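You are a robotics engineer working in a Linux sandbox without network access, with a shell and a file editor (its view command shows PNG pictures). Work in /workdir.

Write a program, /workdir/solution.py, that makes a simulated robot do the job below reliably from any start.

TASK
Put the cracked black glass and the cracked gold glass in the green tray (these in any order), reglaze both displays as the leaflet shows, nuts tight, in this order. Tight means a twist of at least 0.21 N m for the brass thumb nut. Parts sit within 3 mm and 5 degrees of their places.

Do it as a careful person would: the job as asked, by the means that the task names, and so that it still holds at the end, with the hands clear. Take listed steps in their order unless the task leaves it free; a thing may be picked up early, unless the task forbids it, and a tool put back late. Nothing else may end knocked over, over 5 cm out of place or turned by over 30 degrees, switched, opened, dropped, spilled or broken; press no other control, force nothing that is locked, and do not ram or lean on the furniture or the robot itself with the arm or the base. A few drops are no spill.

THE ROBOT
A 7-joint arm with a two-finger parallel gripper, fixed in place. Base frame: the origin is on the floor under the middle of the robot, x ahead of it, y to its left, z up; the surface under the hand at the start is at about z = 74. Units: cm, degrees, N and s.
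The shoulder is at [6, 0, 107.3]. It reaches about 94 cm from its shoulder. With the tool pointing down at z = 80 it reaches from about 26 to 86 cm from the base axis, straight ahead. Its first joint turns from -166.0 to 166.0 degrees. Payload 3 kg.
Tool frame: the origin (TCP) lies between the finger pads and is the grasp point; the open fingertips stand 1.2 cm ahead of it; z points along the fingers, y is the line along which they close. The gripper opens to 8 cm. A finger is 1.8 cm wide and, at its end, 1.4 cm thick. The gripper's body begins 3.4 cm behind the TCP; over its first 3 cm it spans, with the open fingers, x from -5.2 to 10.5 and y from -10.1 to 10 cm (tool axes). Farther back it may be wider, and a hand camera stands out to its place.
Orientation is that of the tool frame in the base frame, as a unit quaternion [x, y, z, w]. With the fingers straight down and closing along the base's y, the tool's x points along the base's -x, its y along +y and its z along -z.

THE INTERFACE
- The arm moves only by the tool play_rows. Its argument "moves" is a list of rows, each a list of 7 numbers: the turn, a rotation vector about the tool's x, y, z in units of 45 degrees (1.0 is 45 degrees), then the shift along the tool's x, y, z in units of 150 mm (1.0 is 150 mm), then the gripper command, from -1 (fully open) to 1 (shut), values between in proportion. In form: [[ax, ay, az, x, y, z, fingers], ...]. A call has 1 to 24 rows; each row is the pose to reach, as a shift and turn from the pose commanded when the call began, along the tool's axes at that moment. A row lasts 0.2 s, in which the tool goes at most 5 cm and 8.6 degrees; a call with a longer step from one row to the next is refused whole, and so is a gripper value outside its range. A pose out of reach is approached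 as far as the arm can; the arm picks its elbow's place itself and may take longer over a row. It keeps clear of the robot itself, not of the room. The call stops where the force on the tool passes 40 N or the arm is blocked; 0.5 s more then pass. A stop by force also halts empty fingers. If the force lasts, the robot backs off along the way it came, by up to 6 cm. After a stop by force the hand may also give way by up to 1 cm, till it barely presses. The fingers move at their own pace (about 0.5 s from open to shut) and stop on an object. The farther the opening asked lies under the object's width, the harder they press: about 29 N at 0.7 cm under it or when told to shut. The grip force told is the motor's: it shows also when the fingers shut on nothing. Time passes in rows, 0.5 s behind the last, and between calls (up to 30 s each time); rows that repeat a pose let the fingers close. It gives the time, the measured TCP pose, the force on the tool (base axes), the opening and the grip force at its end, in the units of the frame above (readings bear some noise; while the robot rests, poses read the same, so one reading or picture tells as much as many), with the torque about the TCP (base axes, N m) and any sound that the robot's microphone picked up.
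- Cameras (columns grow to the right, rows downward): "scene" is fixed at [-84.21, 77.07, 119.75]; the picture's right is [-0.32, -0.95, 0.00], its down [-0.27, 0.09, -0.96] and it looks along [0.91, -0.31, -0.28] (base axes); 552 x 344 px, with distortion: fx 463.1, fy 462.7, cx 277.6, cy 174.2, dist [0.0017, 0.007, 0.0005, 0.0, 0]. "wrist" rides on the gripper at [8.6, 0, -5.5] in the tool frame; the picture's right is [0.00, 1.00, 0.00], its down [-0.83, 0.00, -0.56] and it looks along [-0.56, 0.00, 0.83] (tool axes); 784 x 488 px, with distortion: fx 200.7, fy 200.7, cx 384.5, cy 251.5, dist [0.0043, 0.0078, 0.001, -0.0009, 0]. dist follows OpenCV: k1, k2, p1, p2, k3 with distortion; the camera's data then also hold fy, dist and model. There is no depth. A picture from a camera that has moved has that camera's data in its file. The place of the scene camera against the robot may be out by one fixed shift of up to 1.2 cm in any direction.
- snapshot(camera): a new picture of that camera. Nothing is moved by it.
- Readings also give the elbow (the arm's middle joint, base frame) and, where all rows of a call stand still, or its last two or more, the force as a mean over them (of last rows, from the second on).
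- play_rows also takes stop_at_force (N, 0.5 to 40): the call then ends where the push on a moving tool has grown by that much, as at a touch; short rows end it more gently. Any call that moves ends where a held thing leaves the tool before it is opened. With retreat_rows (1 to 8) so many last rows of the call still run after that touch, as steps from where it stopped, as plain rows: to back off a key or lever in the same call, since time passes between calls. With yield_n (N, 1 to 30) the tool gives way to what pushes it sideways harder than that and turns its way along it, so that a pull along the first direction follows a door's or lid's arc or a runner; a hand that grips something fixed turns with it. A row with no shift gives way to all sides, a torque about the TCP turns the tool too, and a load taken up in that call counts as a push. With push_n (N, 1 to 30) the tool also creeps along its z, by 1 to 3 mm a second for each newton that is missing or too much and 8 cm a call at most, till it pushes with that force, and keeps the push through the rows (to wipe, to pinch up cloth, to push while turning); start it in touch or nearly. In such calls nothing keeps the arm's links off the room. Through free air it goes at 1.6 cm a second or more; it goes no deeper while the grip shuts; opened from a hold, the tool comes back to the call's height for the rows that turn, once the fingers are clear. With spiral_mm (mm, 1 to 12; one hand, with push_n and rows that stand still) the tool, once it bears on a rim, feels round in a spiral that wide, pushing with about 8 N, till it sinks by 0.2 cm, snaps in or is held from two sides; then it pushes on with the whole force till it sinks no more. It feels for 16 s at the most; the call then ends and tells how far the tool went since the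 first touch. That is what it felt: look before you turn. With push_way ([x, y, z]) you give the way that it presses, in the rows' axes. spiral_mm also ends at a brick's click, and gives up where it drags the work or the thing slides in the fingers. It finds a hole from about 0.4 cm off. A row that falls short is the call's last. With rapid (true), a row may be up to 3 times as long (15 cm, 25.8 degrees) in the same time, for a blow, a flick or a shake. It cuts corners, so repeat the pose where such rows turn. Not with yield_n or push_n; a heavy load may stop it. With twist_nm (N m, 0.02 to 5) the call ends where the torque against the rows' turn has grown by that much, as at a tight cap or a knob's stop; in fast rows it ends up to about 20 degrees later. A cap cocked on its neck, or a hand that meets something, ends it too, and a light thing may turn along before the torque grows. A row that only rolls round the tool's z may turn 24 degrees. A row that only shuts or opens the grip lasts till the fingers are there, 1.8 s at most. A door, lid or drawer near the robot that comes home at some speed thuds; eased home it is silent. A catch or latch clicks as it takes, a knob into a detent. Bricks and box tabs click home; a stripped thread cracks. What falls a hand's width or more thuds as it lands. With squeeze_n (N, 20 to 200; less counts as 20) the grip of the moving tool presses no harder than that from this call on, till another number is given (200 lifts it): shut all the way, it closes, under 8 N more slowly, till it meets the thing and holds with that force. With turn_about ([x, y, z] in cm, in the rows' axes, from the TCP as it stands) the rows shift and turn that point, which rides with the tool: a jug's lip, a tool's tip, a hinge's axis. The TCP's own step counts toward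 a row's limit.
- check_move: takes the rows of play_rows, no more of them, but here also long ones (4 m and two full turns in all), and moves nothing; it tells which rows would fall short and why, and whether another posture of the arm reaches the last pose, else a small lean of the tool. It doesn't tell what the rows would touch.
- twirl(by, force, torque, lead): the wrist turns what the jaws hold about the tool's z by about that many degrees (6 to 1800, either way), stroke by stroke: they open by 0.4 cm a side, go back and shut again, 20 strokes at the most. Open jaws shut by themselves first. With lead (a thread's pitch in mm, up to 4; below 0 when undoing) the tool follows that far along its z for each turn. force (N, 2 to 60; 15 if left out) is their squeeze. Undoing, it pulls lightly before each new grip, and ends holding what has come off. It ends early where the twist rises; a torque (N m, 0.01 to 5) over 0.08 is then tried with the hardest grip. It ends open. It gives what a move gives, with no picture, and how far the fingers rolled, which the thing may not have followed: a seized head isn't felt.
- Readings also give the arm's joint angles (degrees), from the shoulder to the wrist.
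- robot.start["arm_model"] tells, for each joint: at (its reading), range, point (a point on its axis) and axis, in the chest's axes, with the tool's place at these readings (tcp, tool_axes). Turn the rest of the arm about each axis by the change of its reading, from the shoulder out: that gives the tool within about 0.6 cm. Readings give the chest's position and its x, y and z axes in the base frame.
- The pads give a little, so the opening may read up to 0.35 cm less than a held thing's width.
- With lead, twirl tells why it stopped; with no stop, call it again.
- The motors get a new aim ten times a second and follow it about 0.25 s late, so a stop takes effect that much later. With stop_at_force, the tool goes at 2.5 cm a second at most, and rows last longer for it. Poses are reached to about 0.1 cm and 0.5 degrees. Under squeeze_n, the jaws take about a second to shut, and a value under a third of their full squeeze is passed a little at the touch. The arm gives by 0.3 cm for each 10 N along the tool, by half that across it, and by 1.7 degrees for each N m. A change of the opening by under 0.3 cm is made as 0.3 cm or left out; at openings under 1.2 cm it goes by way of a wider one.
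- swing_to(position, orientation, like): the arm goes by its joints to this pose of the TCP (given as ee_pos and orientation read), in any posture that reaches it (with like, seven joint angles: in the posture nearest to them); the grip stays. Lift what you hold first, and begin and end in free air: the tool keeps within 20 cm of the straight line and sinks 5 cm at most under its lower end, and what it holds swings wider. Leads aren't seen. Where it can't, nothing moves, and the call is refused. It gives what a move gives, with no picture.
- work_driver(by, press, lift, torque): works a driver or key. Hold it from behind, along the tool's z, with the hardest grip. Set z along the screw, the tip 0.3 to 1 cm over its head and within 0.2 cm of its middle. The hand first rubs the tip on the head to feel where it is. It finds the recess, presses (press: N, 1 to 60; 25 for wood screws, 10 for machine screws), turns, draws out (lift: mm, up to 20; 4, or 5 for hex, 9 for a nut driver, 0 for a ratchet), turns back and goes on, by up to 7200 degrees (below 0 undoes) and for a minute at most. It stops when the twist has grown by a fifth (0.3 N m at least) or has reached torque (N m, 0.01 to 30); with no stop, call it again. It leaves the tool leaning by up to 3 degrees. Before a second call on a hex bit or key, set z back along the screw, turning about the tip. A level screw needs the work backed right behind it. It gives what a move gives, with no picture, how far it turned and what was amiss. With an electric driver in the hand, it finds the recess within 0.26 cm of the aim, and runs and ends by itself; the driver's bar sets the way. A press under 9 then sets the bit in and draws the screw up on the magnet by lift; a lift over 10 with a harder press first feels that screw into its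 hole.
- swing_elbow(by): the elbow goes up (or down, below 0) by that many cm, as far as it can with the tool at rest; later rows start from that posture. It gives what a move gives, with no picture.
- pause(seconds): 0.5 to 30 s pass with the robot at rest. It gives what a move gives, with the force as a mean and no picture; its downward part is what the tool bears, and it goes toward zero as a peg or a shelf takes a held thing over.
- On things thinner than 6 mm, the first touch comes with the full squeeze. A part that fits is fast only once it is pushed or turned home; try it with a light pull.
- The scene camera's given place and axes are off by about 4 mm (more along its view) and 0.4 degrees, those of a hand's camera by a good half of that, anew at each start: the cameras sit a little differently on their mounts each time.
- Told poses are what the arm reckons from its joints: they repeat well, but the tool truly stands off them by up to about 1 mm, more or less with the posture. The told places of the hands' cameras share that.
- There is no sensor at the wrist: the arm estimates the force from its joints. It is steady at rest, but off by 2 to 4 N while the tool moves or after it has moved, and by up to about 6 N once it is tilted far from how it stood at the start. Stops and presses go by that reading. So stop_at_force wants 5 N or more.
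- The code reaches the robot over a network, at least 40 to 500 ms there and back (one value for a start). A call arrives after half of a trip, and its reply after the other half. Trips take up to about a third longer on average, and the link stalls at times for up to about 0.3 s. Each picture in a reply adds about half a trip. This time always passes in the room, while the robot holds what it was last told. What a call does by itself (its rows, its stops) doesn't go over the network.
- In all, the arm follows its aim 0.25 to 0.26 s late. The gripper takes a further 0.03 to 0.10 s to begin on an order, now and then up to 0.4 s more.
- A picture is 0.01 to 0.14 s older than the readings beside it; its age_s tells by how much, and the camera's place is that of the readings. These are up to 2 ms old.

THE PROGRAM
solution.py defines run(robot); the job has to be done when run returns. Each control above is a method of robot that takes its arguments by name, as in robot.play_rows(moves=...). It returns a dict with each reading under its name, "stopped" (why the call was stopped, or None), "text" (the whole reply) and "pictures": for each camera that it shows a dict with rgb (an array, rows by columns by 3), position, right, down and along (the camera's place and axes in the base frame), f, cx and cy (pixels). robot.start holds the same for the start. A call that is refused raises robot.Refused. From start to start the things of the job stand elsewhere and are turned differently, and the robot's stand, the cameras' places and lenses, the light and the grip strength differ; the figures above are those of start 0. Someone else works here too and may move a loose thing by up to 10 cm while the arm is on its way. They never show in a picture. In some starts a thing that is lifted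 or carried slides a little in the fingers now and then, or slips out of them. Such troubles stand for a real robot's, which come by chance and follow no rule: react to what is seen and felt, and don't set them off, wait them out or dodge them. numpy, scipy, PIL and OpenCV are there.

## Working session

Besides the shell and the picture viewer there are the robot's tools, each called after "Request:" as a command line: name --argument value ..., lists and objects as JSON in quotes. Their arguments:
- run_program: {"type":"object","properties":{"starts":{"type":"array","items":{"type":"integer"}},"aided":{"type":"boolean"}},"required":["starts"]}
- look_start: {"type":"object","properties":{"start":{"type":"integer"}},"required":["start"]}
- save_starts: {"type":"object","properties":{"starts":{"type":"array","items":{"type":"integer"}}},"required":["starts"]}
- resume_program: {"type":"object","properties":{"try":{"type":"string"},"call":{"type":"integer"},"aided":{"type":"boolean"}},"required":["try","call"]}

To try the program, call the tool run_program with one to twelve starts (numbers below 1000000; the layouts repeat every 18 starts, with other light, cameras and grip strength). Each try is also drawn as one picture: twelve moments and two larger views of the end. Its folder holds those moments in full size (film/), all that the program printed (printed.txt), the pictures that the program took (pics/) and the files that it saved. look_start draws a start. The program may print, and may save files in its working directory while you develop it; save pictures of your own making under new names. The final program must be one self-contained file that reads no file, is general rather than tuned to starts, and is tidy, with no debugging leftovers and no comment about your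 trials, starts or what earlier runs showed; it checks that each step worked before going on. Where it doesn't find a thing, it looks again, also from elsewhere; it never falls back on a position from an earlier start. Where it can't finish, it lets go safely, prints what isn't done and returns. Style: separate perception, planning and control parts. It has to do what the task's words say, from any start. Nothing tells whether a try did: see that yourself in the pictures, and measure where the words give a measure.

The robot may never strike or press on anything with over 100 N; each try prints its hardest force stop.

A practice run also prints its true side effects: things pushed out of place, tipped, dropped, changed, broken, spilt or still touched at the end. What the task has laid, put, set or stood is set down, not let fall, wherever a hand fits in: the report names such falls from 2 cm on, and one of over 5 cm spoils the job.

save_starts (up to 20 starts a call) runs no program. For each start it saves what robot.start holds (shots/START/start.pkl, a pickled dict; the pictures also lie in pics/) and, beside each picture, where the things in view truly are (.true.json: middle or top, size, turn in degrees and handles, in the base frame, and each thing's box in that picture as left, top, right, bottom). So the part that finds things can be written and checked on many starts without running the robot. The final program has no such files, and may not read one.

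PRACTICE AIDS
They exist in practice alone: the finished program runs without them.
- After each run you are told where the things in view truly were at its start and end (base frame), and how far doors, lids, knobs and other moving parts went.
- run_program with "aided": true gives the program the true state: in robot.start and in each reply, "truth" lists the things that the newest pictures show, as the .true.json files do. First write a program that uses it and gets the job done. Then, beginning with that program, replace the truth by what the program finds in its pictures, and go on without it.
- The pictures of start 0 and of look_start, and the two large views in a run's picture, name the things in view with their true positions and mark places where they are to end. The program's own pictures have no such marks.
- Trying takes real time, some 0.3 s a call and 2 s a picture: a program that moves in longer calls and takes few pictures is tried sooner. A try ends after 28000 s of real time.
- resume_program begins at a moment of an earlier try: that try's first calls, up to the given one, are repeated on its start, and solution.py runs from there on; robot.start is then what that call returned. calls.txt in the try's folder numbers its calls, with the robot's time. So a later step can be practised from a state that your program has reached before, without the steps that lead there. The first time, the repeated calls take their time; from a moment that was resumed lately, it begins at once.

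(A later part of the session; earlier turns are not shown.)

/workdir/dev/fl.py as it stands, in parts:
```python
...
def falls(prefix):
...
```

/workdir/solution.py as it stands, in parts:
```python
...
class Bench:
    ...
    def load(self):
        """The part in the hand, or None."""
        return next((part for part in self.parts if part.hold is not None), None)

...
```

```bash
cd /workdir; cat src/e_control.py
```

```text
# ============================================================================
# Control
# ============================================================================

class Unfinished(Exception):
    """A step of the job cannot be done."""


class Arm:
    """Moves the tool to poses in the base frame and takes pictures with its camera.

    Each move returns why the robot stopped early, or None.
    """
    WIDEST = 8.0

    def __init__(self, robot):
        self.robot = robot
        self.reading = robot.start
        self.kinematics = Kinematics(robot.start)
        self.calibration = Calibration()
        self.mount = np.linalg.solve(self.tool, camera_pose(robot.start["pictures"]["wrist"]))
        self.asked_opening = self.WIDEST

    @property
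    def tool(self):
        turn = Rotation.from_quat(self.reading["orientation"]).as_rotvec(degrees=True)
        return motion(np.r_[self.reading["ee_pos"], turn])

    @property
    def opening(self):
        return self.reading["grip_width"]

    def play(self, poses, **options):
        fingers = 1 - 2 * self.asked_opening / self.WIDEST
        origin = self.tool
        for first in range(0, len(poses), 24):
            batch = poses[first:first + 24]
            steps = [step_between(origin, p) for p in batch]
            rows = [[*map(float, s[3:] / 45), *map(float, s[:3] / 15), float(fingers)] for s in steps]
            self.reading = self.robot.play_rows(moves=rows, **options)
            if self.reading["stopped"]:
                return self.reading["stopped"]
            origin, left = batch[-1], step_between(self.tool, batch[-1])
            if np.linalg.norm(left[:3]) > 1.5 or np.linalg.norm(left[3:]) > 3:
                return "the arm fell short"
        return None

    def route(self, *targets, stride=4.5):
        return self.kinematics.path(self.tool, -self.reading["joint angles"][6], targets, stride)

    def move(self, *targets, stride=4.5):
        poses = self.route(*targets, stride=stride)
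        return self.play(poses + poses[-1:] * 2)

    def travel(self, target, ceiling, stride=4.5):
        """Go up to the height `ceiling`, across, and gently down to a pose."""
        start = self.tool
        over = at_height(target, max(ceiling, target[2, 3]))
        if apart(start, target) < 1.5 and np.linalg.norm(step_between(start, target)[3:]) < 8:
            return self.move(at_height(target, max(start[2, 3], target[2, 3])), target, stride=1.5)
        stopped = self.move(at_height(start, max(ceiling, start[2, 3])), over, stride=stride)
        return stopped or (self.move(target, stride=1.5) if over[2, 3] > target[2, 3] else None)

    def settle(self, target):
        """Take out what is left of the way to a pose, in hops too long for the motors to ignore."""
        for _ in range(4):
            error = step_between(self.tool, target)
            if np.linalg.norm(error[:3]) < 0.025 and np.linalg.norm(error[3:]) < 0.15:
                break
            stopped = self.move(raised(target, 0.3), raised(target, 0.3), target, stride=1.0)
            if stopped:
                return stopped
        return None

    def lower(self, target, force=7.0):
        """Go slowly to a pose just below; a touch ends the move."""
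        start = self.tool
        step = step_between(start, target)
        count = max(1, int(np.linalg.norm(step[:3]) / 0.24))
        poses = [start @ motion(step * k / count) for k in range(1, count + 1)]
        return self.play(poses + [target] * 2, stop_at_force=force)

    def feel_way_down(self):
        """Press lightly and circle, till what is held finds its studs and sinks."""
        return self.play([self.tool] * 3, push_n=6, spiral_mm=2,
                         push_way=[float(-z) for z in self.tool[2, :3]])

    def lift(self, height):
        return self.move(raised(self.tool, height), stride=1.0)

    def set_opening(self, opening):
        self.asked_opening = float(np.clip(opening, 0, self.WIDEST))
        return self.play([self.tool] * 3)

    def twirl(self, angle, squeeze, torque, pitch):
        self.reading = self.robot.twirl(by=float(angle), force=squeeze, torque=torque, lead=10 * pitch)
        self.asked_opening = self.opening
        return self.reading["stopped"]

    def squeeze(self, force):
        """Shut the jaws with a force, as far as they are strong enough."""
        self.asked_opening = 0.0
        self.play([self.tool] * 8, squeeze_n=force)
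        corrected = force * force / max(self.reading["gripper_force"], 1.0)
        self.play([self.tool] * 5, squeeze_n=float(min(corrected, 200)))

    def resists_turning(self, force):
        """Turn a many-sided thing; returns whether it stays while the jaws ride up over its corners."""
        start, opening = self.tool, self.asked_opening
        self.squeeze(force)
        readings = [self.opening]
        for angle in range(5, 70, 5):
            if self.play([start @ pose(yaw=angle)] * 3):
                break
            readings.append(self.opening)
        self.set_opening(opening)
        return max(readings - np.minimum.accumulate(readings)) > 0.045

    def look(self):
        shot = self.robot.snapshot(camera="wrist")["pictures"]["wrist"]
        picture = Picture(shot, self.calibration, self.tool @ self.mount)
        picture.cover_gripper(self.tool, self.opening)
        return picture


# How far a pose may be off, in the part's axes: lying where it was supplied, lying anyhow.
SUPPLIED = (0.5, 0.5, 0.04, 0.1, 0.1, 3.0)
ANYHOW = (0.5, 0.5, 0.3, 3.0, 3.0, 3.0)
CONVINCING = 0.5                  # the least merit of a sighting that is believed


class Bench:
    """What is known of the things on the bench; carries the camera round to find out."""
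    # Tool poses in the mould's frame, as the arguments of tool_pose.
    CALIBRATION_VIEWS = [(0, 3, 14, 90), (-10, 4, 12, 90), (-3, 0, 11, 180), (-6, 0, 15, 180, 22),
                         (10, 4, 12, 90), (3, 0, 11, 5), (0, 7, 14, 90, 25),
                         (-5, 3, 13, 90, 0, 22), (5, 3, 13, 90, 0, -22)]
    SURVEYS = [[(28, -8, 24, 90), (0, -8, 24, 90), (-30, -8, 24, 90)],
               [(-36, 0, 20, 110), (-20, -14, 20, 70), (-12, 5, 20, 90),
                (12, 5, 20, 90), (16, -14, 20, 110), (28, 0, 20, 70)]]
    LOOSE_KINDS = (TRAY, NEW_GLASS, PAD, GOLD_GLASS, BAR, NUT, PLATE, BLACK_GLASS)

    def __init__(self, arm):
        self.arm = arm
        self.fixture = Part(MOULD, pose())
        self.leaflets = []
        self.supports = []        # the pose and the faces of each that a part was taken from
        self.parts = []

    @property
    def mould(self):
        return self.fixture.pose

    @property
    def surface(self):
        return self.mould @ pose(z=-BASE_HEIGHT)

    def relief(self, without=None, floor=0.0):
        lying = [part for part in self.parts if part is not without and part.hold is None]
        bodies = ([(self.mould, MOULD.faces)] + [(leaflet, LEAFLET.faces) for leaflet in self.leaflets]
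                  + [(part.pose, part.kind.faces) for part in lying] + self.supports)
        return Relief(bodies, self.surface[2, 3] + floor)

    @property
    def load(self):
        """The part in the hand, or None."""
        return next((part for part in self.parts if part.hold is not None), None)

    def go_to(self, target):
        """Bring the tool to a pose, over all that lies on the way, and no higher than that takes."""
        arm, load = self.arm, self.load
        riders = [finger_points(*sorted([arm.opening, arm.asked_opening])), HAND + [0, 0, 0.5]]
        if load:
            width, length, _ = load.kind.size
            riders.append(transform(load.hold, grid((-width / 2, width / 2), (-length / 2, length / 2), -0.6, 1.5)))
        relief, riders = self.relief(floor=TALLEST_PART), np.vstack(riders)
        route = [arm.tool, *arm.route(at_height(target, arm.tool[2, 3]), stride=1.5)]
        room = min(relief.room(transform(tool, riders), 1.0) for tool in route)
        return arm.travel(target, arm.tool[2, 3] - room + (0.6 if load else 1.5), 3.0 if load else 4.5)

    def look(self):
        """A picture in which what the hand holds is disregarded."""
        picture, load = self.arm.look(), self.load
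        if load:
            picture.cover(transform(self.arm.tool @ load.hold, load.kind.corners))
        return picture

    def view(self, tool):
        """A picture from a pose, or as near to it as the arm reaches."""
        inwards = (self.arm.kinematics.shoulder - tool[:3, 3]) * [1, 1, 0]
        for share in np.arange(0, 0.4, 0.03):
            nearer = pose(*share * inwards) @ tool
            if self.arm.kinematics.reaches(nearer):
                self.go_to(nearer)
                break
        return self.look()

    def views_of(self, place):
        """Tool poses from which the camera sees a place and what is round it."""
        x, y, _ = np.linalg.solve(self.mould, place)[:3, 3]
        return [self.mould @ tool_pose(np.clip(x, -45, 28) + side, np.clip(y + 1, -19, 10), 13, 90)
                for side in (-4, 4)]

    def find_mould(self):
        """Find the mould and calibrate the wrist camera on it."""
        for picture in self.distant_pictures():
            score, guess = search(EMPTY_MOULD, [picture], pose(30, 0, BENCH_HEIGHT + BASE_HEIGHT),
                                  (55, 80), count=1, scale=2.0)[0]
            if score < 0.3:
                continue
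            self.fixture.pose = guess
            self.arm.move(at_height(self.arm.tool, max(self.arm.tool[2, 3], guess[2, 3] + 24)))
            sightings = detect(EMPTY_MOULD, [self.view(guess @ tool_pose(0, 3, 22, 90))], guess, (10, 10),
                               (0, -3, 3), (1, 1, 1, 0.01, 0.01, 3))
            if not sightings or sightings[0].merit < 0.4:
                continue
            self.fixture.pose = levelled(sightings[0].pose)
            pictures = [self.view(self.mould @ tool_pose(*view)) for view in self.CALIBRATION_VIEWS]
            sighting = calibrate(self.arm.calibration, pictures, self.mould)
            if sighting.support > 0.6:
                self.fixture.pose = sighting.pose
                return
        raise Unfinished("the bonding mould was not found")

    def distant_pictures(self):
        yield self.arm.look()
        yield Picture(self.arm.robot.start["pictures"]["scene"], Calibration())
        for bearing in (30, -30, 80, -80):
            self.arm.travel(pose(yaw=bearing) @ tool_pose(42, 0, BENCH_HEIGHT + 34, 0), BENCH_HEIGHT + 34)
            yield self.arm.look()

    def take_stock(self):
        pictures = [self.view(self.mould @ tool_pose(*view)) for view in self.SURVEYS[0]]
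        matches = search(LEAFLET, pictures, self.surface @ pose(-15, 25), (70, 12),
                         turns=np.arange(-21, 22, 1.5), count=6, scale=2.0)
        for score, leaflet in matches:
            if score > 0.25 and all(apart(leaflet, other) > 36 for other in self.leaflets):
                self.leaflets.append(fit(LEAFLET, leaflet, pictures, (0.01, 0.5, 0.01, 0.01, 0.01, 2)).pose)
        for kind in self.LOOSE_KINDS:
            for sighting in self.recognise(kind, pictures, self.surface, (54, 33))[:kind.count]:
                self.parts.append(Part(kind, sighting.pose))

    def recognise(self, kind, pictures, area, extent, without=None, anyhow=False):
        """Sightings of a kind that no known part accounts for."""
        def accounts_for(part, sighting):
            return (part is not without and apart(sighting.pose, part.pose) < 0.6 * min(kind.size[:2])
                    and fit(part.kind, part.pose, pictures, SUPPLIED).merit > sighting.merit - 0.1)

        heights = {kind.height, 0.0, 0.5, 2.7, 3.5} if anyhow else {kind.height}
        sightings = detect(kind, pictures, area, extent, heights, ANYHOW if anyhow else SUPPLIED)
        known = [part for part in self.parts if kind.grip and part.kind.grip and part.hold is None]
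        return [s for s in sightings if s.merit > CONVINCING and not any(accounts_for(p, s) for p in known)]

    def look_for(self, kind, near=None, without=None):
        """The pose of a part of a kind; looks round the pose `near` first, then all over the bench."""
        searches = [([self.mould @ tool_pose(*view) for view in views], self.surface, (54, 33))
                    for views in self.SURVEYS]
        if near is not None:
            area = self.surface @ pose(*np.linalg.solve(self.mould, near)[:2, 3])
            searches.insert(0, (self.views_of(near), area, (15, 15)))
        for views, area, extent in searches:
            pictures = [self.view(tool) for tool in views]
            sightings = [s for anyhow in sorted({False, kind.grip is not None})
                         for s in self.recognise(kind, pictures, area, extent, without, anyhow)]
            if sightings:
                best = max(sightings, key=lambda s: s.merit - 0.02 * min(apart(s.pose, area), 10))
                return next(s.pose for s in sightings
                            if apart(s.pose, best.pose) < 1 and s.merit > best.merit - 0.08)
        raise Unfinished(f"the {kind.name} was not found")

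    def add(self, kind, near=None):
        self.parts.append(Part(kind, self.look_for(kind, near)))
        return self.parts[-1]

    def find(self, kind, near):
        """The waiting part of a kind that lies nearest to a pose."""
        waiting = [p for p in self.parts if p.kind is kind and not p.host]
        return min(waiting, key=lambda p: apart(p.pose, near)) if waiting else self.add(kind)

    def find_again(self, part):
        part.pose = self.look_for(part.kind, part.pose, part)

    def refresh(self, part, pictures):
        """Correct the pose of a part that is in view; returns by how much, or None if it is not there."""
        guess, spread = part.pose, ANYHOW
        if self.lies_as_supplied(part):
            guess, spread = at_height(levelled(guess), self.surface[2, 3] + part.kind.height), SUPPLIED
        sighting = fit(part.kind, guess, pictures, spread, WIDELY)
        if sighting.merit < 0.8 * CONVINCING:
            return None
        change, part.pose = step_between(part.pose, sighting.pose), sighting.pose
        return np.linalg.norm(change[:3])

    def has_moved(self, host, picture):
        """Whether a picture tells against where the tray or the mould is thought to stand."""
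        sighting = fit(host.kind, host.pose, [picture], SUPPLIED, WIDELY)
        return sighting.support < 0.17 or host.kind.displacement(host.pose, sighting.pose) > 0.5

    def locate(self, host):
        """Measure anew where the tray or the mould stands; what lies in it goes along."""
        guess = host.pose
        for _ in range(2):
            sighting = fit(host.kind, guess, [self.view(tool) for tool in self.views_of(guess)], SUPPLIED, WIDELY)
            if sighting.merit > 0.9 * CONVINCING:
                guess = sighting.pose
                break
            guess = self.look_for(host.kind, guess)
        if host.kind.displacement(host.pose, guess) > 0.1:
            change = at_height(levelled(guess), host.pose[2, 3]) @ np.linalg.inv(host.pose)
            for part in [host] + [part for part in self.parts if part.host is host]:
                part.pose = change @ part.pose

    def lies_as_supplied(self, part):
        return (abs(part.pose[2, 3] - self.surface[2, 3] - part.kind.height) < 0.22
                and tilt_of(part.pose) < 1 and apart(part.pose, self.mould) > 10)


class Handler:
    """Picks parts up and sets them down, looking before and after each move that counts."""

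    def __init__(self, arm, bench):
        self.arm, self.bench = arm, bench
        self.taken_at = None      # the pose of the part in the hand, and the tool's, as it was taken

    def transfer(self, part, seat):
        """Bring a part to its seat, from wherever it lies or falls."""
        for attempt in range(8):
            if self.pick(part, seat) and self.place(part, seat):
                self.let_go(part)
                if self.check(part, seat):
                    part.host = seat.host
                    return part
            self.put_back()
            self.bench.find_again(part)
            self.bench.locate(seat.host)
            if attempt and seat.holds(part.kind, part.pose):
                part.host = seat.host
                return part
        raise Unfinished(f"the {part.kind.name} would not go into its place")

    def pick(self, part, seat):
        arm, bench, grip = self.arm, self.bench, part.kind.grip
        grasp, picture = self.approach(part, seat)
        if grasp is None:
            return False
        tool = part.pose @ grasp.tool
        over = raised(tool, 0.5 + part.kind.size[2] - min(grip.tips, 0))
        if not (arm.move(over, stride=1.0) or arm.settle(over)):
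            arm.lower(tool, force=10)
        change = bench.refresh(part, [picture, arm.look()])
        if change is None or change > 0.35 or arm.tool[2, 3] > tool[2, 3] + 0.45:
            part.misses.append(tool)
            arm.lift(4)
            return False
        arm.set_opening(grip.span - 0.8)
        if abs(arm.opening - grip.span) > 0.45:
            part.misses.append(tool)
            self.let_go(part)
            return False
        if bench.lies_as_supplied(part):
            bench.supports.append((part.pose, part.kind.support))
        self.taken_at = part.pose, arm.tool
        contact = arm.tool @ pose(z=0.8)
        part.hold = pose(z=0.8) @ motion([0, 0, 0, grasp.roll, 0, 0]) @ np.linalg.solve(contact, part.pose)
        part.hold[1, 3] = 0.0
        arm.lift(1)
        return self.holds(part)

    def approach(self, part, seat):
        """Bring the open fingers over a part; returns the grasp and the picture that confirms it."""
        arm, bench = self.arm, self.bench
        for _ in range(4):
            grasp = self.plan(part, seat)
            arm.asked_opening = grasp.opening
            if bench.go_to(raised(part.pose @ grasp.tool, 3.5 - min(part.kind.grip.tips, 0))):
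                part.misses.append(part.pose @ grasp.tool)
                break
            picture = arm.look()
            change = bench.refresh(part, [picture])
            if change is None:
                break
            if change < 0.3:
                return grasp, picture
        return None, None

    def plan(self, part, seat):
        grasp = plan_grasp(part, seat.poses(part.kind), self.bench.relief(part),
                           self.bench.mould[:3, 3], self.arm.kinematics)
        if grasp is None:
            raise Unfinished(f"the {part.kind.name} lies where the hand cannot take it")
        return grasp

    def holds(self, part):
        """Whether the part is still between the fingers; if not, it is taken to lie under them."""
        if part.hold is not None:
            part.pose = self.arm.tool @ part.hold
        if self.arm.opening < part.kind.grip.span - 0.5:
            part.hold = None
        return part.hold is not None

    def measure_hold(self, part):
        """See how the part sits in the fingers now; returns whether it still does."""
        if not self.holds(part):
            return False
        tool = self.arm.tool
        contact = pose(*transform(tool, (0, 0, 0.4)), heading_of(tool))
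        sighting = track(part.kind, part.pose, [self.arm.look()], contact)
        if sighting.merit > 0.6 * CONVINCING:
            part.hold, part.pose = np.linalg.solve(tool, sighting.pose), sighting.pose
        return True

    def carry(self, part, seat):
        """Bring the part in the hand over its seat; returns the pose it is to take there, or None."""
        arm, bench, kind = self.arm, self.bench, part.kind
        for located in (False, True):
            goal = choose_goal(part, seat.poses(kind), bench.relief(), arm.kinematics)
            if goal is None:
                return None
            bench.go_to(part.tool_for(goal, seat.guided + 2.0))
            if not self.measure_hold(part):
                return None
            if located or not bench.has_moved(seat.host, bench.look()):
                return goal
            bench.locate(seat.host)

    def place(self, part, seat):
        """Bring the part in the hand into its seat, or just over it; returns whether it is there."""
        arm = self.arm
        goal = self.carry(part, seat)
        if goal is None:
            return False
        caught = []
        for _ in range(9):
            aim = goal @ pose(*nudge(caught))
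            if not self.hover(part, aim, max(seat.guided, self.drop(part, aim)) + 0.3):
                return False
            drop = self.drop(part, aim)
            if drop > HIGHEST_RELEASE:
                return False
            arm.lower(part.tool_for(aim, drop))
            if seat.studded and self.holds(part) and part.pose[2, 3] > aim[2, 3] + drop + 0.25:
                arm.feel_way_down()
            if not self.measure_hold(part):
                return False
            if not seat.holds(part.kind, part.pose, drop + 0.06):
                caught.append(np.linalg.solve(goal, part.pose))
            elif drop < seat.guided or part.kind.displacement(goal, part.pose) < 0.3 * seat.slack[0]:
                return True
            arm.lift(max(goal[2, 3] + seat.guided + 0.6 - part.pose[2, 3], 0.6))
        return False

    def drop(self, part, goal):
        """How far over its goal the part is when the fingers can go no lower."""
        return release_height(self.bench.relief(), part.tool_for(goal), part.kind.grip.span)[0]

    def hover(self, part, goal, height):
        """Hold the part exactly over a pose, by what the camera sees of it."""
        self.arm.move(part.tool_for(goal, height), stride=1.0)
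        for _ in range(3):
            if not self.measure_hold(part):
                return False
            target = part.tool_for(goal, height)
            correction = np.linalg.norm(step_between(self.arm.tool, target)[:3])
            self.arm.settle(target)
            if correction < 0.2:
                break
        return self.holds(part)

    def let_go(self, part):
        self.arm.set_opening(max(self.arm.opening, part.kind.grip.span + 2 * RELEASE_GAP))
        part.hold = None
        self.arm.lift(4)

    def put_back(self):
        """Set what is in the hand down where it was taken from."""
        part = self.bench.load
        if part is None or not self.holds(part):
            return
        origin, tool = self.taken_at
        shift = origin[:3, 3] - (tool @ part.hold)[:3, 3]
        tool = pose(*shift[:2]) @ tool
        self.bench.go_to(raised(tool, 2.5))
        self.arm.lower(tool)
        self.holds(part)
        self.let_go(part)

    def check(self, part, seat):
        """Whether a part that was let go lies in its seat."""
        arm, bench = self.arm, self.bench
        pictures, aside = [arm.look()], raised(arm.tool @ motion([1.5, 2.0, 0, 0, 0, 0]), 3)
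        if bench.has_moved(seat.host, pictures[0]):
            bench.locate(seat.host)
        for last in (False, True):
            sighting = fit(part.kind, at_height(part.pose, seat.pose[2, 3]), pictures, ANYHOW)
            if sighting.merit > 0.8 * CONVINCING and seat.holds(part.kind, sighting.pose):
                part.pose = sighting.pose
                return True
            if not last:
                pictures.append(bench.view(aside))
        return False
```

```bash
cd /workdir; cat dev/trace.py dev/drop.py dev/mk.py dev/sub.py dev/det.py dev/st.py
```

```text
# ---- dev tracing (not part of the final program) ----
import pickle, sys, time as _time
np.set_printoptions(precision=2, suppress=True, linewidth=170)
LOG = []; _out = open('trace.txt', 'w'); _S = {}
def note(*a): print(*a, file=_out, flush=True)
def _where(n=2):
    f = sys._getframe(n); names = []
    while f and len(names) < 3:
        if f.f_code.co_name not in ('<listcomp>', '<genexpr>', '<lambda>', 'move', '_w'): names.append(f.f_code.co_name)
        f = f.f_back
    return '<'.join(names)
def _rel(P):
    M = _S['job'].bench.mould
    R = np.linalg.solve(M, P); r = step_between(levelled(R), R)
    return f'({R[0,3]:.2f} {R[1,3]:.2f} {R[2,3]:.2f} y{yaw_of(R):.1f} t{r[3]:.1f},{r[4]:.1f})'
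class _Proxy:
    def __init__(s, r): s.r = r; s.start = r.start; s.Refused = r.Refused; s.n = 0
    def __getattr__(s, name):
        def _w(**k):
            s.n += 1; r = getattr(s.r, name)(**k)
            if name == 'snapshot':
                a = _S['job'].arm; shot = r['pictures']['wrist']
                LOG.append(dict(label=_where(3), call=s.n, tool=a.tool, mount=a.mount, opening=a.opening, truth=r.get('truth') or [], fits=[], shot={k: v for k, v in shot.items() if k != 'rgb'}))
            elif name == 'twirl': note(f'  #{s.n} twirl {k["by"]:.0f} rolled {r.get("fingers rolled")} strokes {r.get("strokes")} z{r["ee_pos"][2]} q7 {r["joint angles"][6]} t{r["t"]}', r['stopped'] or '')
            elif 'spiral_mm' in k: note(f'  #{s.n} SPIRAL z{r["ee_pos"][2]} t{r["t"]}', r['stopped'], [l for l in r['text'].split('\n') if 'spiral' in l or 'touch' in l])
            elif r.get('stopped'): note(f'  #{s.n} STOP {_where(3)}: {r["stopped"][8:70]} F={r["wrist_force"]} w={r["grip_width"]}')
            elif 'short' in r['text']: note(f'  #{s.n} SHORT {_where(3)}', r['text'][-200:])
            return r
        return _w
def _wrapfit(fn):
    def _w(kind, guess, pictures, *a, **k):
        s = fn(kind, guess, pictures, *a, **k); c = sys._getframe(1).f_code.co_name
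        if c not in ('track', '<listcomp>', '<genexpr>', 'detect', 'accounts_for', 'has_moved'):
            d = step_between(guess, s.pose); LOG[-1]['fits'].append((kind.name, guess, s.pose, s.merit))
            T = [t for t in LOG[-1]['truth'] if t['name'] == kind.name]; tr = ''
            if T: t = min(T, key=lambda t: np.hypot(*(np.array(t['centre'][:2]) - s.pose[:2, 3]))); tr = f' err{s.pose[:2,3]-t["centre"][:2]}'
            if c == 'measure_hold': tr += f' hold{np.linalg.solve(_S["job"].arm.tool, s.pose)[:3,3]}'
            note(f'  #{_S["robot"].n} {c[:12]:12s} {_rel(s.pose)} m{s.merit:.2f} moved {np.linalg.norm(d[:3]):.2f}/{np.linalg.norm(d[3:]):.1f}{tr}')
        return s
    return _w
fit = _wrapfit(fit); track = _wrapfit(track)
def _trace(cls, name, before=None, after=None):
    fn = getattr(cls, name)
    def _w(self, *a, **k):
        if before: note(before(self, *a, **k))
        r = fn(self, *a, **k)
        if after: note(after(self, r, *a, **k))
        return r
    setattr(cls, name, _w)
_trace(Handler, 'transfer', lambda s, p, *a: f'{p.kind.name} at {_rel(p.pose)} t={s.arm.reading["t"]} #{_S["robot"].n}')
_trace(Handler, 'approach', None, lambda s, r, *a: '  grasp ' + ('NONE' if r[0] is None else f'h{heading_of(r[0].tool):.0f} {transform(r[0].tool,(0,0,1.2))} lean {180-tilt_of(r[0].tool):.0f} open {r[0].opening:.1f}'))
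_trace(Bench, 'look_for', lambda s, k, *a: f'  LOOK_FOR {k.name} #{_S["robot"].n}', lambda s, r, *a: f'   found {_rel(r)}')
_trace(Handler, 'put_back', lambda s: f'  put_back holding={s.bench.load is not None}')
_trace(Bench, 'find_mould', None, lambda s, r: (LOG.append((s.mould, s.arm.calibration.values.copy())), f'mould {s.mould[:3,3]} {yaw_of(s.mould):.2f} cal {s.arm.calibration.values}')[1])
_trace(Bench, 'take_stock', None, lambda s, r: 'stock ' + ' '.join(p.kind.name.split()[-1] for p in s.parts) + ' leaflets ' + ' '.join(_rel(l) for l in s.leaflets))
_trace(Job, 'gap_under', None, lambda s, r, n: f'  #{_S["robot"].n} gap {r:.2f} {_rel(n.pose)}')
_trace(Bench, 'locate', lambda s, h: _S.update(before=h.pose) or f'  locate {h.kind.name}', lambda s, r, h: f'   shifted {step_between(_S["before"], h.pose)[[0,1,5]]}' if h.pose is not _S['before'] else '   same')
_hm = Bench.has_moved
def _has_moved(s, h, *a):
    r = _hm(s, h, *a)
    if r: note('  HAS_MOVED', h.kind.name)
    return r
Bench.has_moved = _has_moved
_mv, _lw = Arm.move, Arm.lower; MOVES = []
def move(s, *t, **k):
    a = s.tool; r = _mv(s, *t, **k); MOVES.append((sys._getframe(1).f_code.co_name, _S['robot'].n, a, t[-1], s.tool, r)); return r
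def _lower(s, t, *a, **k):
    b = s.tool; r = _lw(s, t, *a, **k); MOVES.append(('lower', _S['robot'].n, b, t, s.tool, r)); return r
Arm.move, Arm.lower = move, _lower
_rt = Arm.resists_turning
def _resists(arm, squeeze):
    seen = []; play = arm.play
    def spy(*a, **k): r = play(*a, **k); seen.append(f'{arm.reading["ft_torque"][2]*100:.0f}/{arm.opening*100-280:.0f}'); g.append(arm.reading['gripper_force']); return r
    g = []; arm.play = spy; r = _rt(arm, squeeze); del arm.play; note('  RESISTS', r, max(g), *seen); return r
Arm.resists_turning = _resists
_trace(Job, '__init__', lambda s, r: _S.update(job=s) or 'start')
_run = run
def run(robot):
    _S['robot'] = _Proxy(robot); t = _time.time()
    try: _run(_S['robot'])
    finally:
        note(f'real {_time.time()-t:.0f}s cpu {_time.process_time():.0f}s pictures {len(LOG)}'); pickle.dump(LOG, open('log.pkl', 'wb')); pickle.dump(MOVES, open('moves.pkl', 'wb'))


# ---- dev: lets each part go once on its way, to practise the recovery ----
DROP_KINDS = None; SKIP_TIGHTEN = False
_rng = np.random.default_rng(); _D = dict(k=None, done=set()); STATES = []
def _state(job):
    b = job.bench; idx = lambda p: None if p is None else ('fixture' if p is b.fixture else b.parts.index(p))
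    return dict(call=_S['robot'].n, mould=b.mould, cal=job.arm.calibration.values.copy(), mount=job.arm.mount, leaflets=list(b.leaflets), supports=list(b.supports),
                parts=[(p.kind.name, p.pose.copy(), idx(p.host)) for p in b.parts], shoulder=job.arm.kinematics.shoulder)
_gt = Bench.go_to
def go_to(s, target):
    load = s.load
    if sys._getframe(1).f_code.co_name == 'carry' and load and id(load) not in _D['done'] and (DROP_KINDS is None or _rng.random() < DROP_KINDS.get(load.kind, 0) or _D['done'].add(id(load))):
        _D['done'].add(id(load)); _D['k'] = int(_rng.integers(1, 17)); r = _gt(s, target)
        if _D['k'] is not None: _D['k'] = 0; s.arm.play([s.arm.tool] * 3)
        _S['job'].handler.holds(load); st = _state(_S['job']); st['part'] = s.parts.index(load); st['seat'] = (_D['seat'].place, _D['seat'].guided, _D['seat'].host.kind.name); STATES.append(st)
        pickle.dump(STATES, open('states.pkl', 'wb')); note(f'  LET FALL #{st["call"]} at {_rel(load.pose)}'); _D['fresh'] = True
        return r
    return _gt(s, target)
Bench.go_to = go_to
_pl = Arm.play
def play(s, poses, **o):
    k = _D['k']
    if k is None: return _pl(s, poses, **o)
    if k + 2 > len(poses) or k + 2 > 24:
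        _D['k'] = max(k - len(poses) + 2, 0); return _pl(s, poses, **o)
    _D['k'] = None; f = 1 - 2 * s.asked_opening / 8; g = max(-1, f - 2 * 2.2 / 8)
    rows = [[*map(float, t[3:] / 45), *map(float, t[:3] / 15), float(f if i < k else g)] for i, t in enumerate(step_between(s.tool, p) for p in poses[:k + 2])]
    s.reading = s.robot.play_rows(moves=rows); _pl(s, [s.tool] * 3); return 'dropped'
Arm.play = play
_fa = Bench.find_again
def find_again(s, part):
    if _D.pop('fresh', 0) and EXTRA_VIEWS:
        x, y, _ = np.linalg.solve(s.mould, part.pose)[:3, 3]
        for h in (20, 160): s.view(s.mould @ tool_pose(np.clip(x, -45, 28), np.clip(y, -19, 10), 13, h))
    try: _fa(s, part)
    finally:
        T = [t for t in LOG[-1]['truth'] if t['name'] == part.kind.name and 'centre' in t]
        if T: t = min(T, key=lambda t: np.hypot(*(np.array(t['centre'][:2]) - part.pose[:2, 3]))); note(f'   TRUTH {_rel(pose(*t["centre"], t["yaw"]))} tilt {t["tilt"]}')
EXTRA_VIEWS = True
Bench.find_again = find_again
_tr = Handler.transfer
def transfer(s, part, seat):
    _D['seat'] = seat
    try: return _tr(s, part, seat)
    except Unfinished as e:
        note('  FAILED', e); _D['failed'] = True; s.put_back(); part.host = seat.host
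        return Part(part.kind, seat.pose)
Handler.transfer = transfer
_tn = Job.tighten_nuts
Job.tighten_nuts = lambda s: None if SKIP_TIGHTEN or _D.get('failed') else _tn(s)
# usage: mk.py <run> <body file>  -> solution.py that resumes with the run's mould and calibration
import sys,base64,subprocess
exec(open('/workdir/dev/lg.py').read())
M,cal,E=loadrun(sys.argv[1])
blob=base64.b64encode(pickle.dumps(dict(M=M.tolist(),cal=cal.values.tolist(),mount=E[0]['mount'].tolist()))).decode()
open('/tmp/body.py','w').write(f'''

import base64
_B = pickle.loads(base64.b64decode("{blob}"))
def resumed(robot):
    _S['robot'] = robot = _Proxy(robot)
    st = robot.start; st.setdefault('arm_model', dict(point=[[5.97, 0, 0]])); st.setdefault('chest position', [0.03, 0, 107.3])
    if 'wrist' not in (st.get('pictures') or {{}}): st['pictures'] = robot.r.snapshot(camera='wrist')['pictures']
    job = Job(robot); arm = job.arm; arm.mount = np.array(_B['mount']); arm.calibration.values = np.array(_B['cal']); arm.asked_opening = arm.opening
    job.bench.fixture.pose = np.array(_B['M']); LOG.append((job.bench.mould, arm.calibration.values.copy()))
    return job
def tell(name, near=None):
    T = [t for t in LOG[-1]['truth'] if t['name'] == name and 'centre' in t]
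    if near is not None: T = sorted(T, key=lambda t: apart(pose(*t['centre']), near))[:1]
    for t in T: print('   TRUTH', _rel(pose(*t['centre'], t['yaw'])), 'tilt', t['tilt'])
def run(robot):
    try: body(resumed(robot))
    finally: pickle.dump(LOG, open('log.pkl', 'wb'))
'''+open(sys.argv[2]).read())
subprocess.run(['/workdir/build.sh','dev/trace.py','/tmp/body.py'])
def sub(path, *pairs):
    s=open('/workdir/'+path).read()
    for a,b in pairs:
        if isinstance(a,tuple):
            i=s.index(a[0]); j=s.index(a[1],i) if a[1] else len(s); assert s.count(a[0])==1,(path,a); s=s[:i]+b+s[j:]; continue
        assert s.count(a)==1,(path,a,s.count(a))
        s=s.replace(a,b)
    open('/workdir/'+path,'w').write(s)
exec(open('/workdir/dev/fl.py').read())
from multiprocessing import Pool
cv2.setNumThreads(1)
F=pickle.load(open('/workdir/dev/falls.pkl','rb'))
def setup(f,sel):
    cal=Calibration(); cal.values=f['cal']; ps=[pic(f['es'][i],cal) for i in sel]
    area=f['M']@pose(*np.linalg.solve(f['M'],f['guess'])[:2,3],-2)
    return KINDS[f['kind']],ps,area
def grade(kind,f,S):
    t=f['truth']; c=np.array(t['centre'])
    def err(s):
        d=transform(s.pose,(0,0,kind.size[2]/2))-c
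        return np.linalg.norm(d*[1,1,.7])<.4 and abs(tilt_of(s.pose)-t['tilt'])<5 and (t['tilt']>90 or abs(wrap(yaw_of(s.pose)-t['yaw']-180*(kind is BAR),kind.symmetry))<8 or kind is NUT)
    others=[p for i,(n,p,h) in enumerate(f['st']['parts']) if n==kind.name and i!=f['st']['part']]
    good=max([s.merit for s in S if err(s)],default=0)
    bad=[s for s in S if not err(s) and all(apart(s.pose,o)>1 for o in others)]
    b=max(bad,key=lambda s:s.merit,default=None)
    return good,(b.merit if b else 0),(np.linalg.norm(b.pose[:2,3]-c[:2]) if b else 0)
def report(fn,only=None):
    G=[f for f in F if only is None or only(f)]
    t=time.time()
    with Pool(2) as p: R=p.map(fn,G,1)
    n=0
    for f,(g,b,d) in zip(G,R):
        ok=g>.5 and g>b; n+=ok
        if not ok or b>.45 and d>1: print(f"{f['id']} {f['kind'].split()[-2][:3]}{f['kind'].split()[-1][:3]} t{f['truth']['tilt']} {g:.2f}/{b:.2f}@{d:.0f}{'' if ok else ' X'}",end=' | ')
    print('\nok',n,'of',len(G),f'{time.time()-t:.0f}s')
# per-run digest: for each transfer, events worth knowing
import sys,re,glob
for d in sorted(sum((glob.glob(f'/workdir/runs/{a}*') for a in sys.argv[1:]),[]),key=lambda d:(d.split('/')[-1][:3],int(d.split('start')[-1]))):
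    try: L=open(d+'/trace.txt').read().split('\n')
    except OSError: continue
    out=[];cur=None
    for l in L:
        m=re.match(r'(\w[\w ]+) at \(',l)
        if m: cur=dict(n=m[1].split()[-2][:3]+m[1].split()[-1][:2],ev='',z=None); out.append(cur); continue
        if cur is None: continue
        if 'grasp h' in l:
            cur['z']=None; g=re.search(r'(-?[\d.]+) *\] lean (\d+)',l); cur['ev']+='g'+(f'L{g[2]}' if g[2]!='0' else '')
        if 'grasp NONE' in l: cur['ev']+='N'
        if 'left the tool' in l: cur['ev']+='[DROP]'
        elif 'STOP' in l: cur['ev']+='[40N]' if 'limit' in l else 's'
        if 'SPIRAL' in l: cur['ev']+='@'
        if 'SHORT' in l: cur['ev']+='[short]'
        if 'put_back holding=True' in l: cur['ev']+='P'
        if 'LOOK_FOR' in l and 'display' not in l or 'LOOK_FOR' in l and 'bar' in cur['n']: cur['ev']+='F'
        m=re.search(r'hold\[(.*)\]',l)
        if m:
            z=float(m[1].split()[2]); cur['ev']+='.'
            if cur['z'] is not None and abs(z-cur['z'])>.2: cur['ev']+=f'({z-cur["z"]:+.1f})'
            cur['z']=z
    print(d.split('/')[-1],' '.join(o['n']+':'+o['ev'].replace('g...','',1) for o in out if o['ev']!='g...'),L[-2][:12])
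```

```bash
cd /workdir; awk '/^def run\(robot\):/{n++} n>=3' solution.py | head -70; cat dev/fl.py dev/lg.py; python3 - <<'E'
import pickle
F=pickle.load(open('/workdir/dev/falls.pkl','rb'))
from collections import defaultdict
D=defaultdict(list)
for f in F: D[f['kind']].append(f['truth']['tilt'])
for k,v in D.items(): print(k,sorted(v))
E
```

```text
def run(robot):
    try: body(resumed(robot))
    finally: pickle.dump(LOG, open('log.pkl', 'wb'))
def body(job):
    arm, b, h = job.arm, job.bench, job.handler; M = b.mould
    part = Part(NEW_GLASS, M @ pose(29.44, -10.66, 0.45, 12.9)); b.parts.append(part)
    seat = Seat(b.fixture, pose(-3, -16.5, -1.2, -90), 0.3)
    print(h.pick(part, seat)); b.go_to(part.tool_for(seat.pose, 1)); arm.lower(part.tool_for(seat.pose)); h.let_go(part); P = seat.pose
    for force, press, off, lean, deep in ((5, 0, 0, 0, .6), (10, 0, 0, 0, .6), (10, 0, 2, 0, .1), (5, 5, 0, 0, .6), (10, 0, -3.5, 0, .3), (10, 0, 0, 12, .3), (10, 0, 0, -10, .3), (10, 0, 0, 0, 0)):
        P = at_height(levelled(fit(NEW_GLASS, at_height(P, M[2, 3] - 2), [b.look()], SUPPLIED, WIDELY).pose), M[2, 3] - 2)
        arm.set_opening(7.0); T = P @ tool_pose(0, off, 0.9 * abs(np.sin(np.radians(lean))), 90, lean) @ pose(z=-1.2); arm.move(raised(T, 2), stride=1); arm.settle(raised(T, .6))
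        r = arm.lower(raised(T, -deep), force); z1 = step_between(T, arm.tool)
        if press: arm.play([arm.tool] * 5, push_n=press)
        arm.set_opening(5.0); print(force, press, off, lean, deep, 'stop', bool(r), z1, 'shut', arm.opening, step_between(T, arm.tool)[2].round(2), arm.reading['wrist_force'])
        arm.lift(2.5); t = arm.tool
        print('  ', arm.move(pose(*M[:3, :3] @ [-7, 0, 0]) @ t, t, stride=3), arm.opening); b.look(); tell(NEW_GLASS.name, P)
        arm.lower(T, 5); arm.set_opening(7); arm.lift(3)
exec(open('/workdir/dev/lg.py').read())
KINDS={k.name:k for k in (TRAY,GOLD_GLASS,BLACK_GLASS,DISPLAY,BAR,NEW_GLASS,PAD,PLATE,NUT)}
def falls(prefix):
    for d in sorted(glob.glob(f'/workdir/runs/{prefix}*')):
        try: S=pickle.load(open(d+'/states.pkl','rb'))
        except OSError: continue
        M,cal,E=loadrun(d.split('/')[-1])
        for st in S:
            es=[e for e in E if e['call']>st['call']][:4]
            name,guess,_=st['parts'][st['part']]
            T=[t for t in es[-1]['truth'] if t['name']==name and 'centre' in t]
            others=[p for i,(n,p,h) in enumerate(st['parts']) if n==name and i!=st['part']]
            if not T: continue
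            t=min(T,key=lambda t: apart(pose(*t['centre']),guess)+30*any(np.linalg.norm(np.array(t['centre'])-o[:3,3]-[0,0,KINDS[name].size[2]/2])<.4 for o in others))
            yield dict(id=f'{d[-3:]}#{st["call"]}',st=st,es=es,cal=cal,kind=KINDS[name],guess=guess,truth=t,M=st['mould'])
def crop_at(p,xyz,r=70,k=1.5):
    u,v=p.project(np.array([xyz],float))[0].astype(int); u=np.clip(u,r,784-r); v=np.clip(v,r,488-r); return (u-r,v-r,u+r,v+r)
import pickle,glob,json,sys,time
from PIL import Image
exec(''.join(open(f).read() for f in sorted(glob.glob('/workdir/src/[a-f]_*.py'))))
np.set_printoptions(precision=2,suppress=True,linewidth=170)
def loadrun(run):
    d=glob.glob(f'/workdir/runs/{run}*')[0]
    L=pickle.load(open(d+'/log.pkl','rb')); cal=Calibration(); M=None
    fs=sorted((f for f in glob.glob(d+'/pics/*_wrist.png')),key=lambda f:int(f.split('/')[-1].split('_')[0]))
    E=[e for e in L if isinstance(e,dict)]; fs=fs[-len(E):]
    for e in L:
        if not isinstance(e,dict): M,cal.values=e[0],e[1].copy()
    for e,f in zip(E,fs): e['file']=f
    return M,cal,E
def pic(e,cal):
    p=Picture(dict(e['shot'],rgb=np.asarray(Image.open(e['file']).convert('RGB'))),cal,e['tool']@e['mount'] if 'mount' in e else None); p.cover_gripper(e['tool'],e['opening']); return p
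def draw(p,items,crop=None,k=2,gain=1,gamma=1):
    im=cv2.resize(np.clip(255*(p.rgb*gain/255)**gamma,0,255).astype(np.uint8),None,fx=k,fy=k,interpolation=cv2.INTER_CUBIC)
    for pts,col in items:
        for u,v in (p.project(pts)+.5)*k-.5:
            if abs(u)<9000 and abs(v)<9000: cv2.circle(im,(int(u*16),int(v*16)),14,col,-1,cv2.LINE_AA,4)
    if crop: im=im[crop[1]*k:crop[3]*k,crop[0]*k:crop[2]*k]
    return im
def save(ims,name='/tmp/a.png',cols=2):
    h=max(i.shape[0] for i in ims);w=max(i.shape[1] for i in ims);rows=-(-len(ims)//cols);O=np.zeros((h*rows,w*min(cols,len(ims)),3),np.uint8)
    for n,i in enumerate(ims): O[(n//cols)*h:(n//cols)*h+i.shape[0],(n%cols)*w:(n%cols)*w+i.shape[1]]=i
    Image.fromarray(O).save(name)
def true(e,name,near=None):
    L=[pose(*t['centre'][:2],t['foot_top_z'][0],t['yaw']+180*('guide bar' in name)) for t in e['truth'] if t['name']==name]
    return L if near is None else min(L,key=lambda P:apart(P,near))
def overlay(p,kind,P,crop=None,k=2,gamma=.75):
    m=find_edges(p,kind.edges,P,1.5); pts=transform(P,m[0]); e=np.full(len(pts),9.); e[m[3]]=misfit(p,P,m)
    if crop is None:
        px=p.project(transform(P,kind.edges[:,:3])); a=np.clip(px.min(0)-15,0,[784,488]).astype(int); b=np.clip(px.max(0)+15,0,[784,488]).astype(int); crop=(*a,*b)
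    return draw(p,[(pts[abs(e)<.45],(0,255,0)),(pts[(abs(e)>=.45)&(abs(e)<.9)],(0,160,255)),(pts[abs(e)>=.9],(255,0,0))],crop,k,1,gamma)
def strip(ims,name='/tmp/a.png',width=1900):
    rows=[[]]
    for i in ims:
        if sum(j.shape[1] for j in rows[-1])+i.shape[1]>width and rows[-1]: rows.append([])
        rows[-1].append(i)
    O=np.zeros((sum(max(i.shape[0] for i in r) for r in rows),max(sum(i.shape[1] for i in r) for r in rows),3),np.uint8); y=0
    for r in rows:
        x=0
        for i in r: O[y:y+i.shape[0],x:x+i.shape[1]]=i; x+=i.shape[1]
        y+=max(i.shape[0] for i in r)
    Image.fromarray(O).save(name)
cracked gold glass [0, 0, 0, 0, 1, 3, 10, 12, 18, 18]
bare display [0, 0, 0, 0, 0, 0, 0, 0, 1, 4, 7, 20]
black guide bar [0, 0, 0, 0, 0, 0, 0, 0, 0, 8, 8, 9, 10, 180]
new white glass [0, 0, 0, 0, 0, 0, 0, 3, 3, 5, 21, 21, 23, 26]
orange press pad [0, 0, 0, 0, 0, 2, 2, 19, 22, 36, 47]
clear press plate [0, 0, 0, 0, 8, 9]
brass thumb nut [0, 0, 17, 21, 180, 180, 180, 180]
cracked black glass [2, 2, 2, 4, 4, 15]
```

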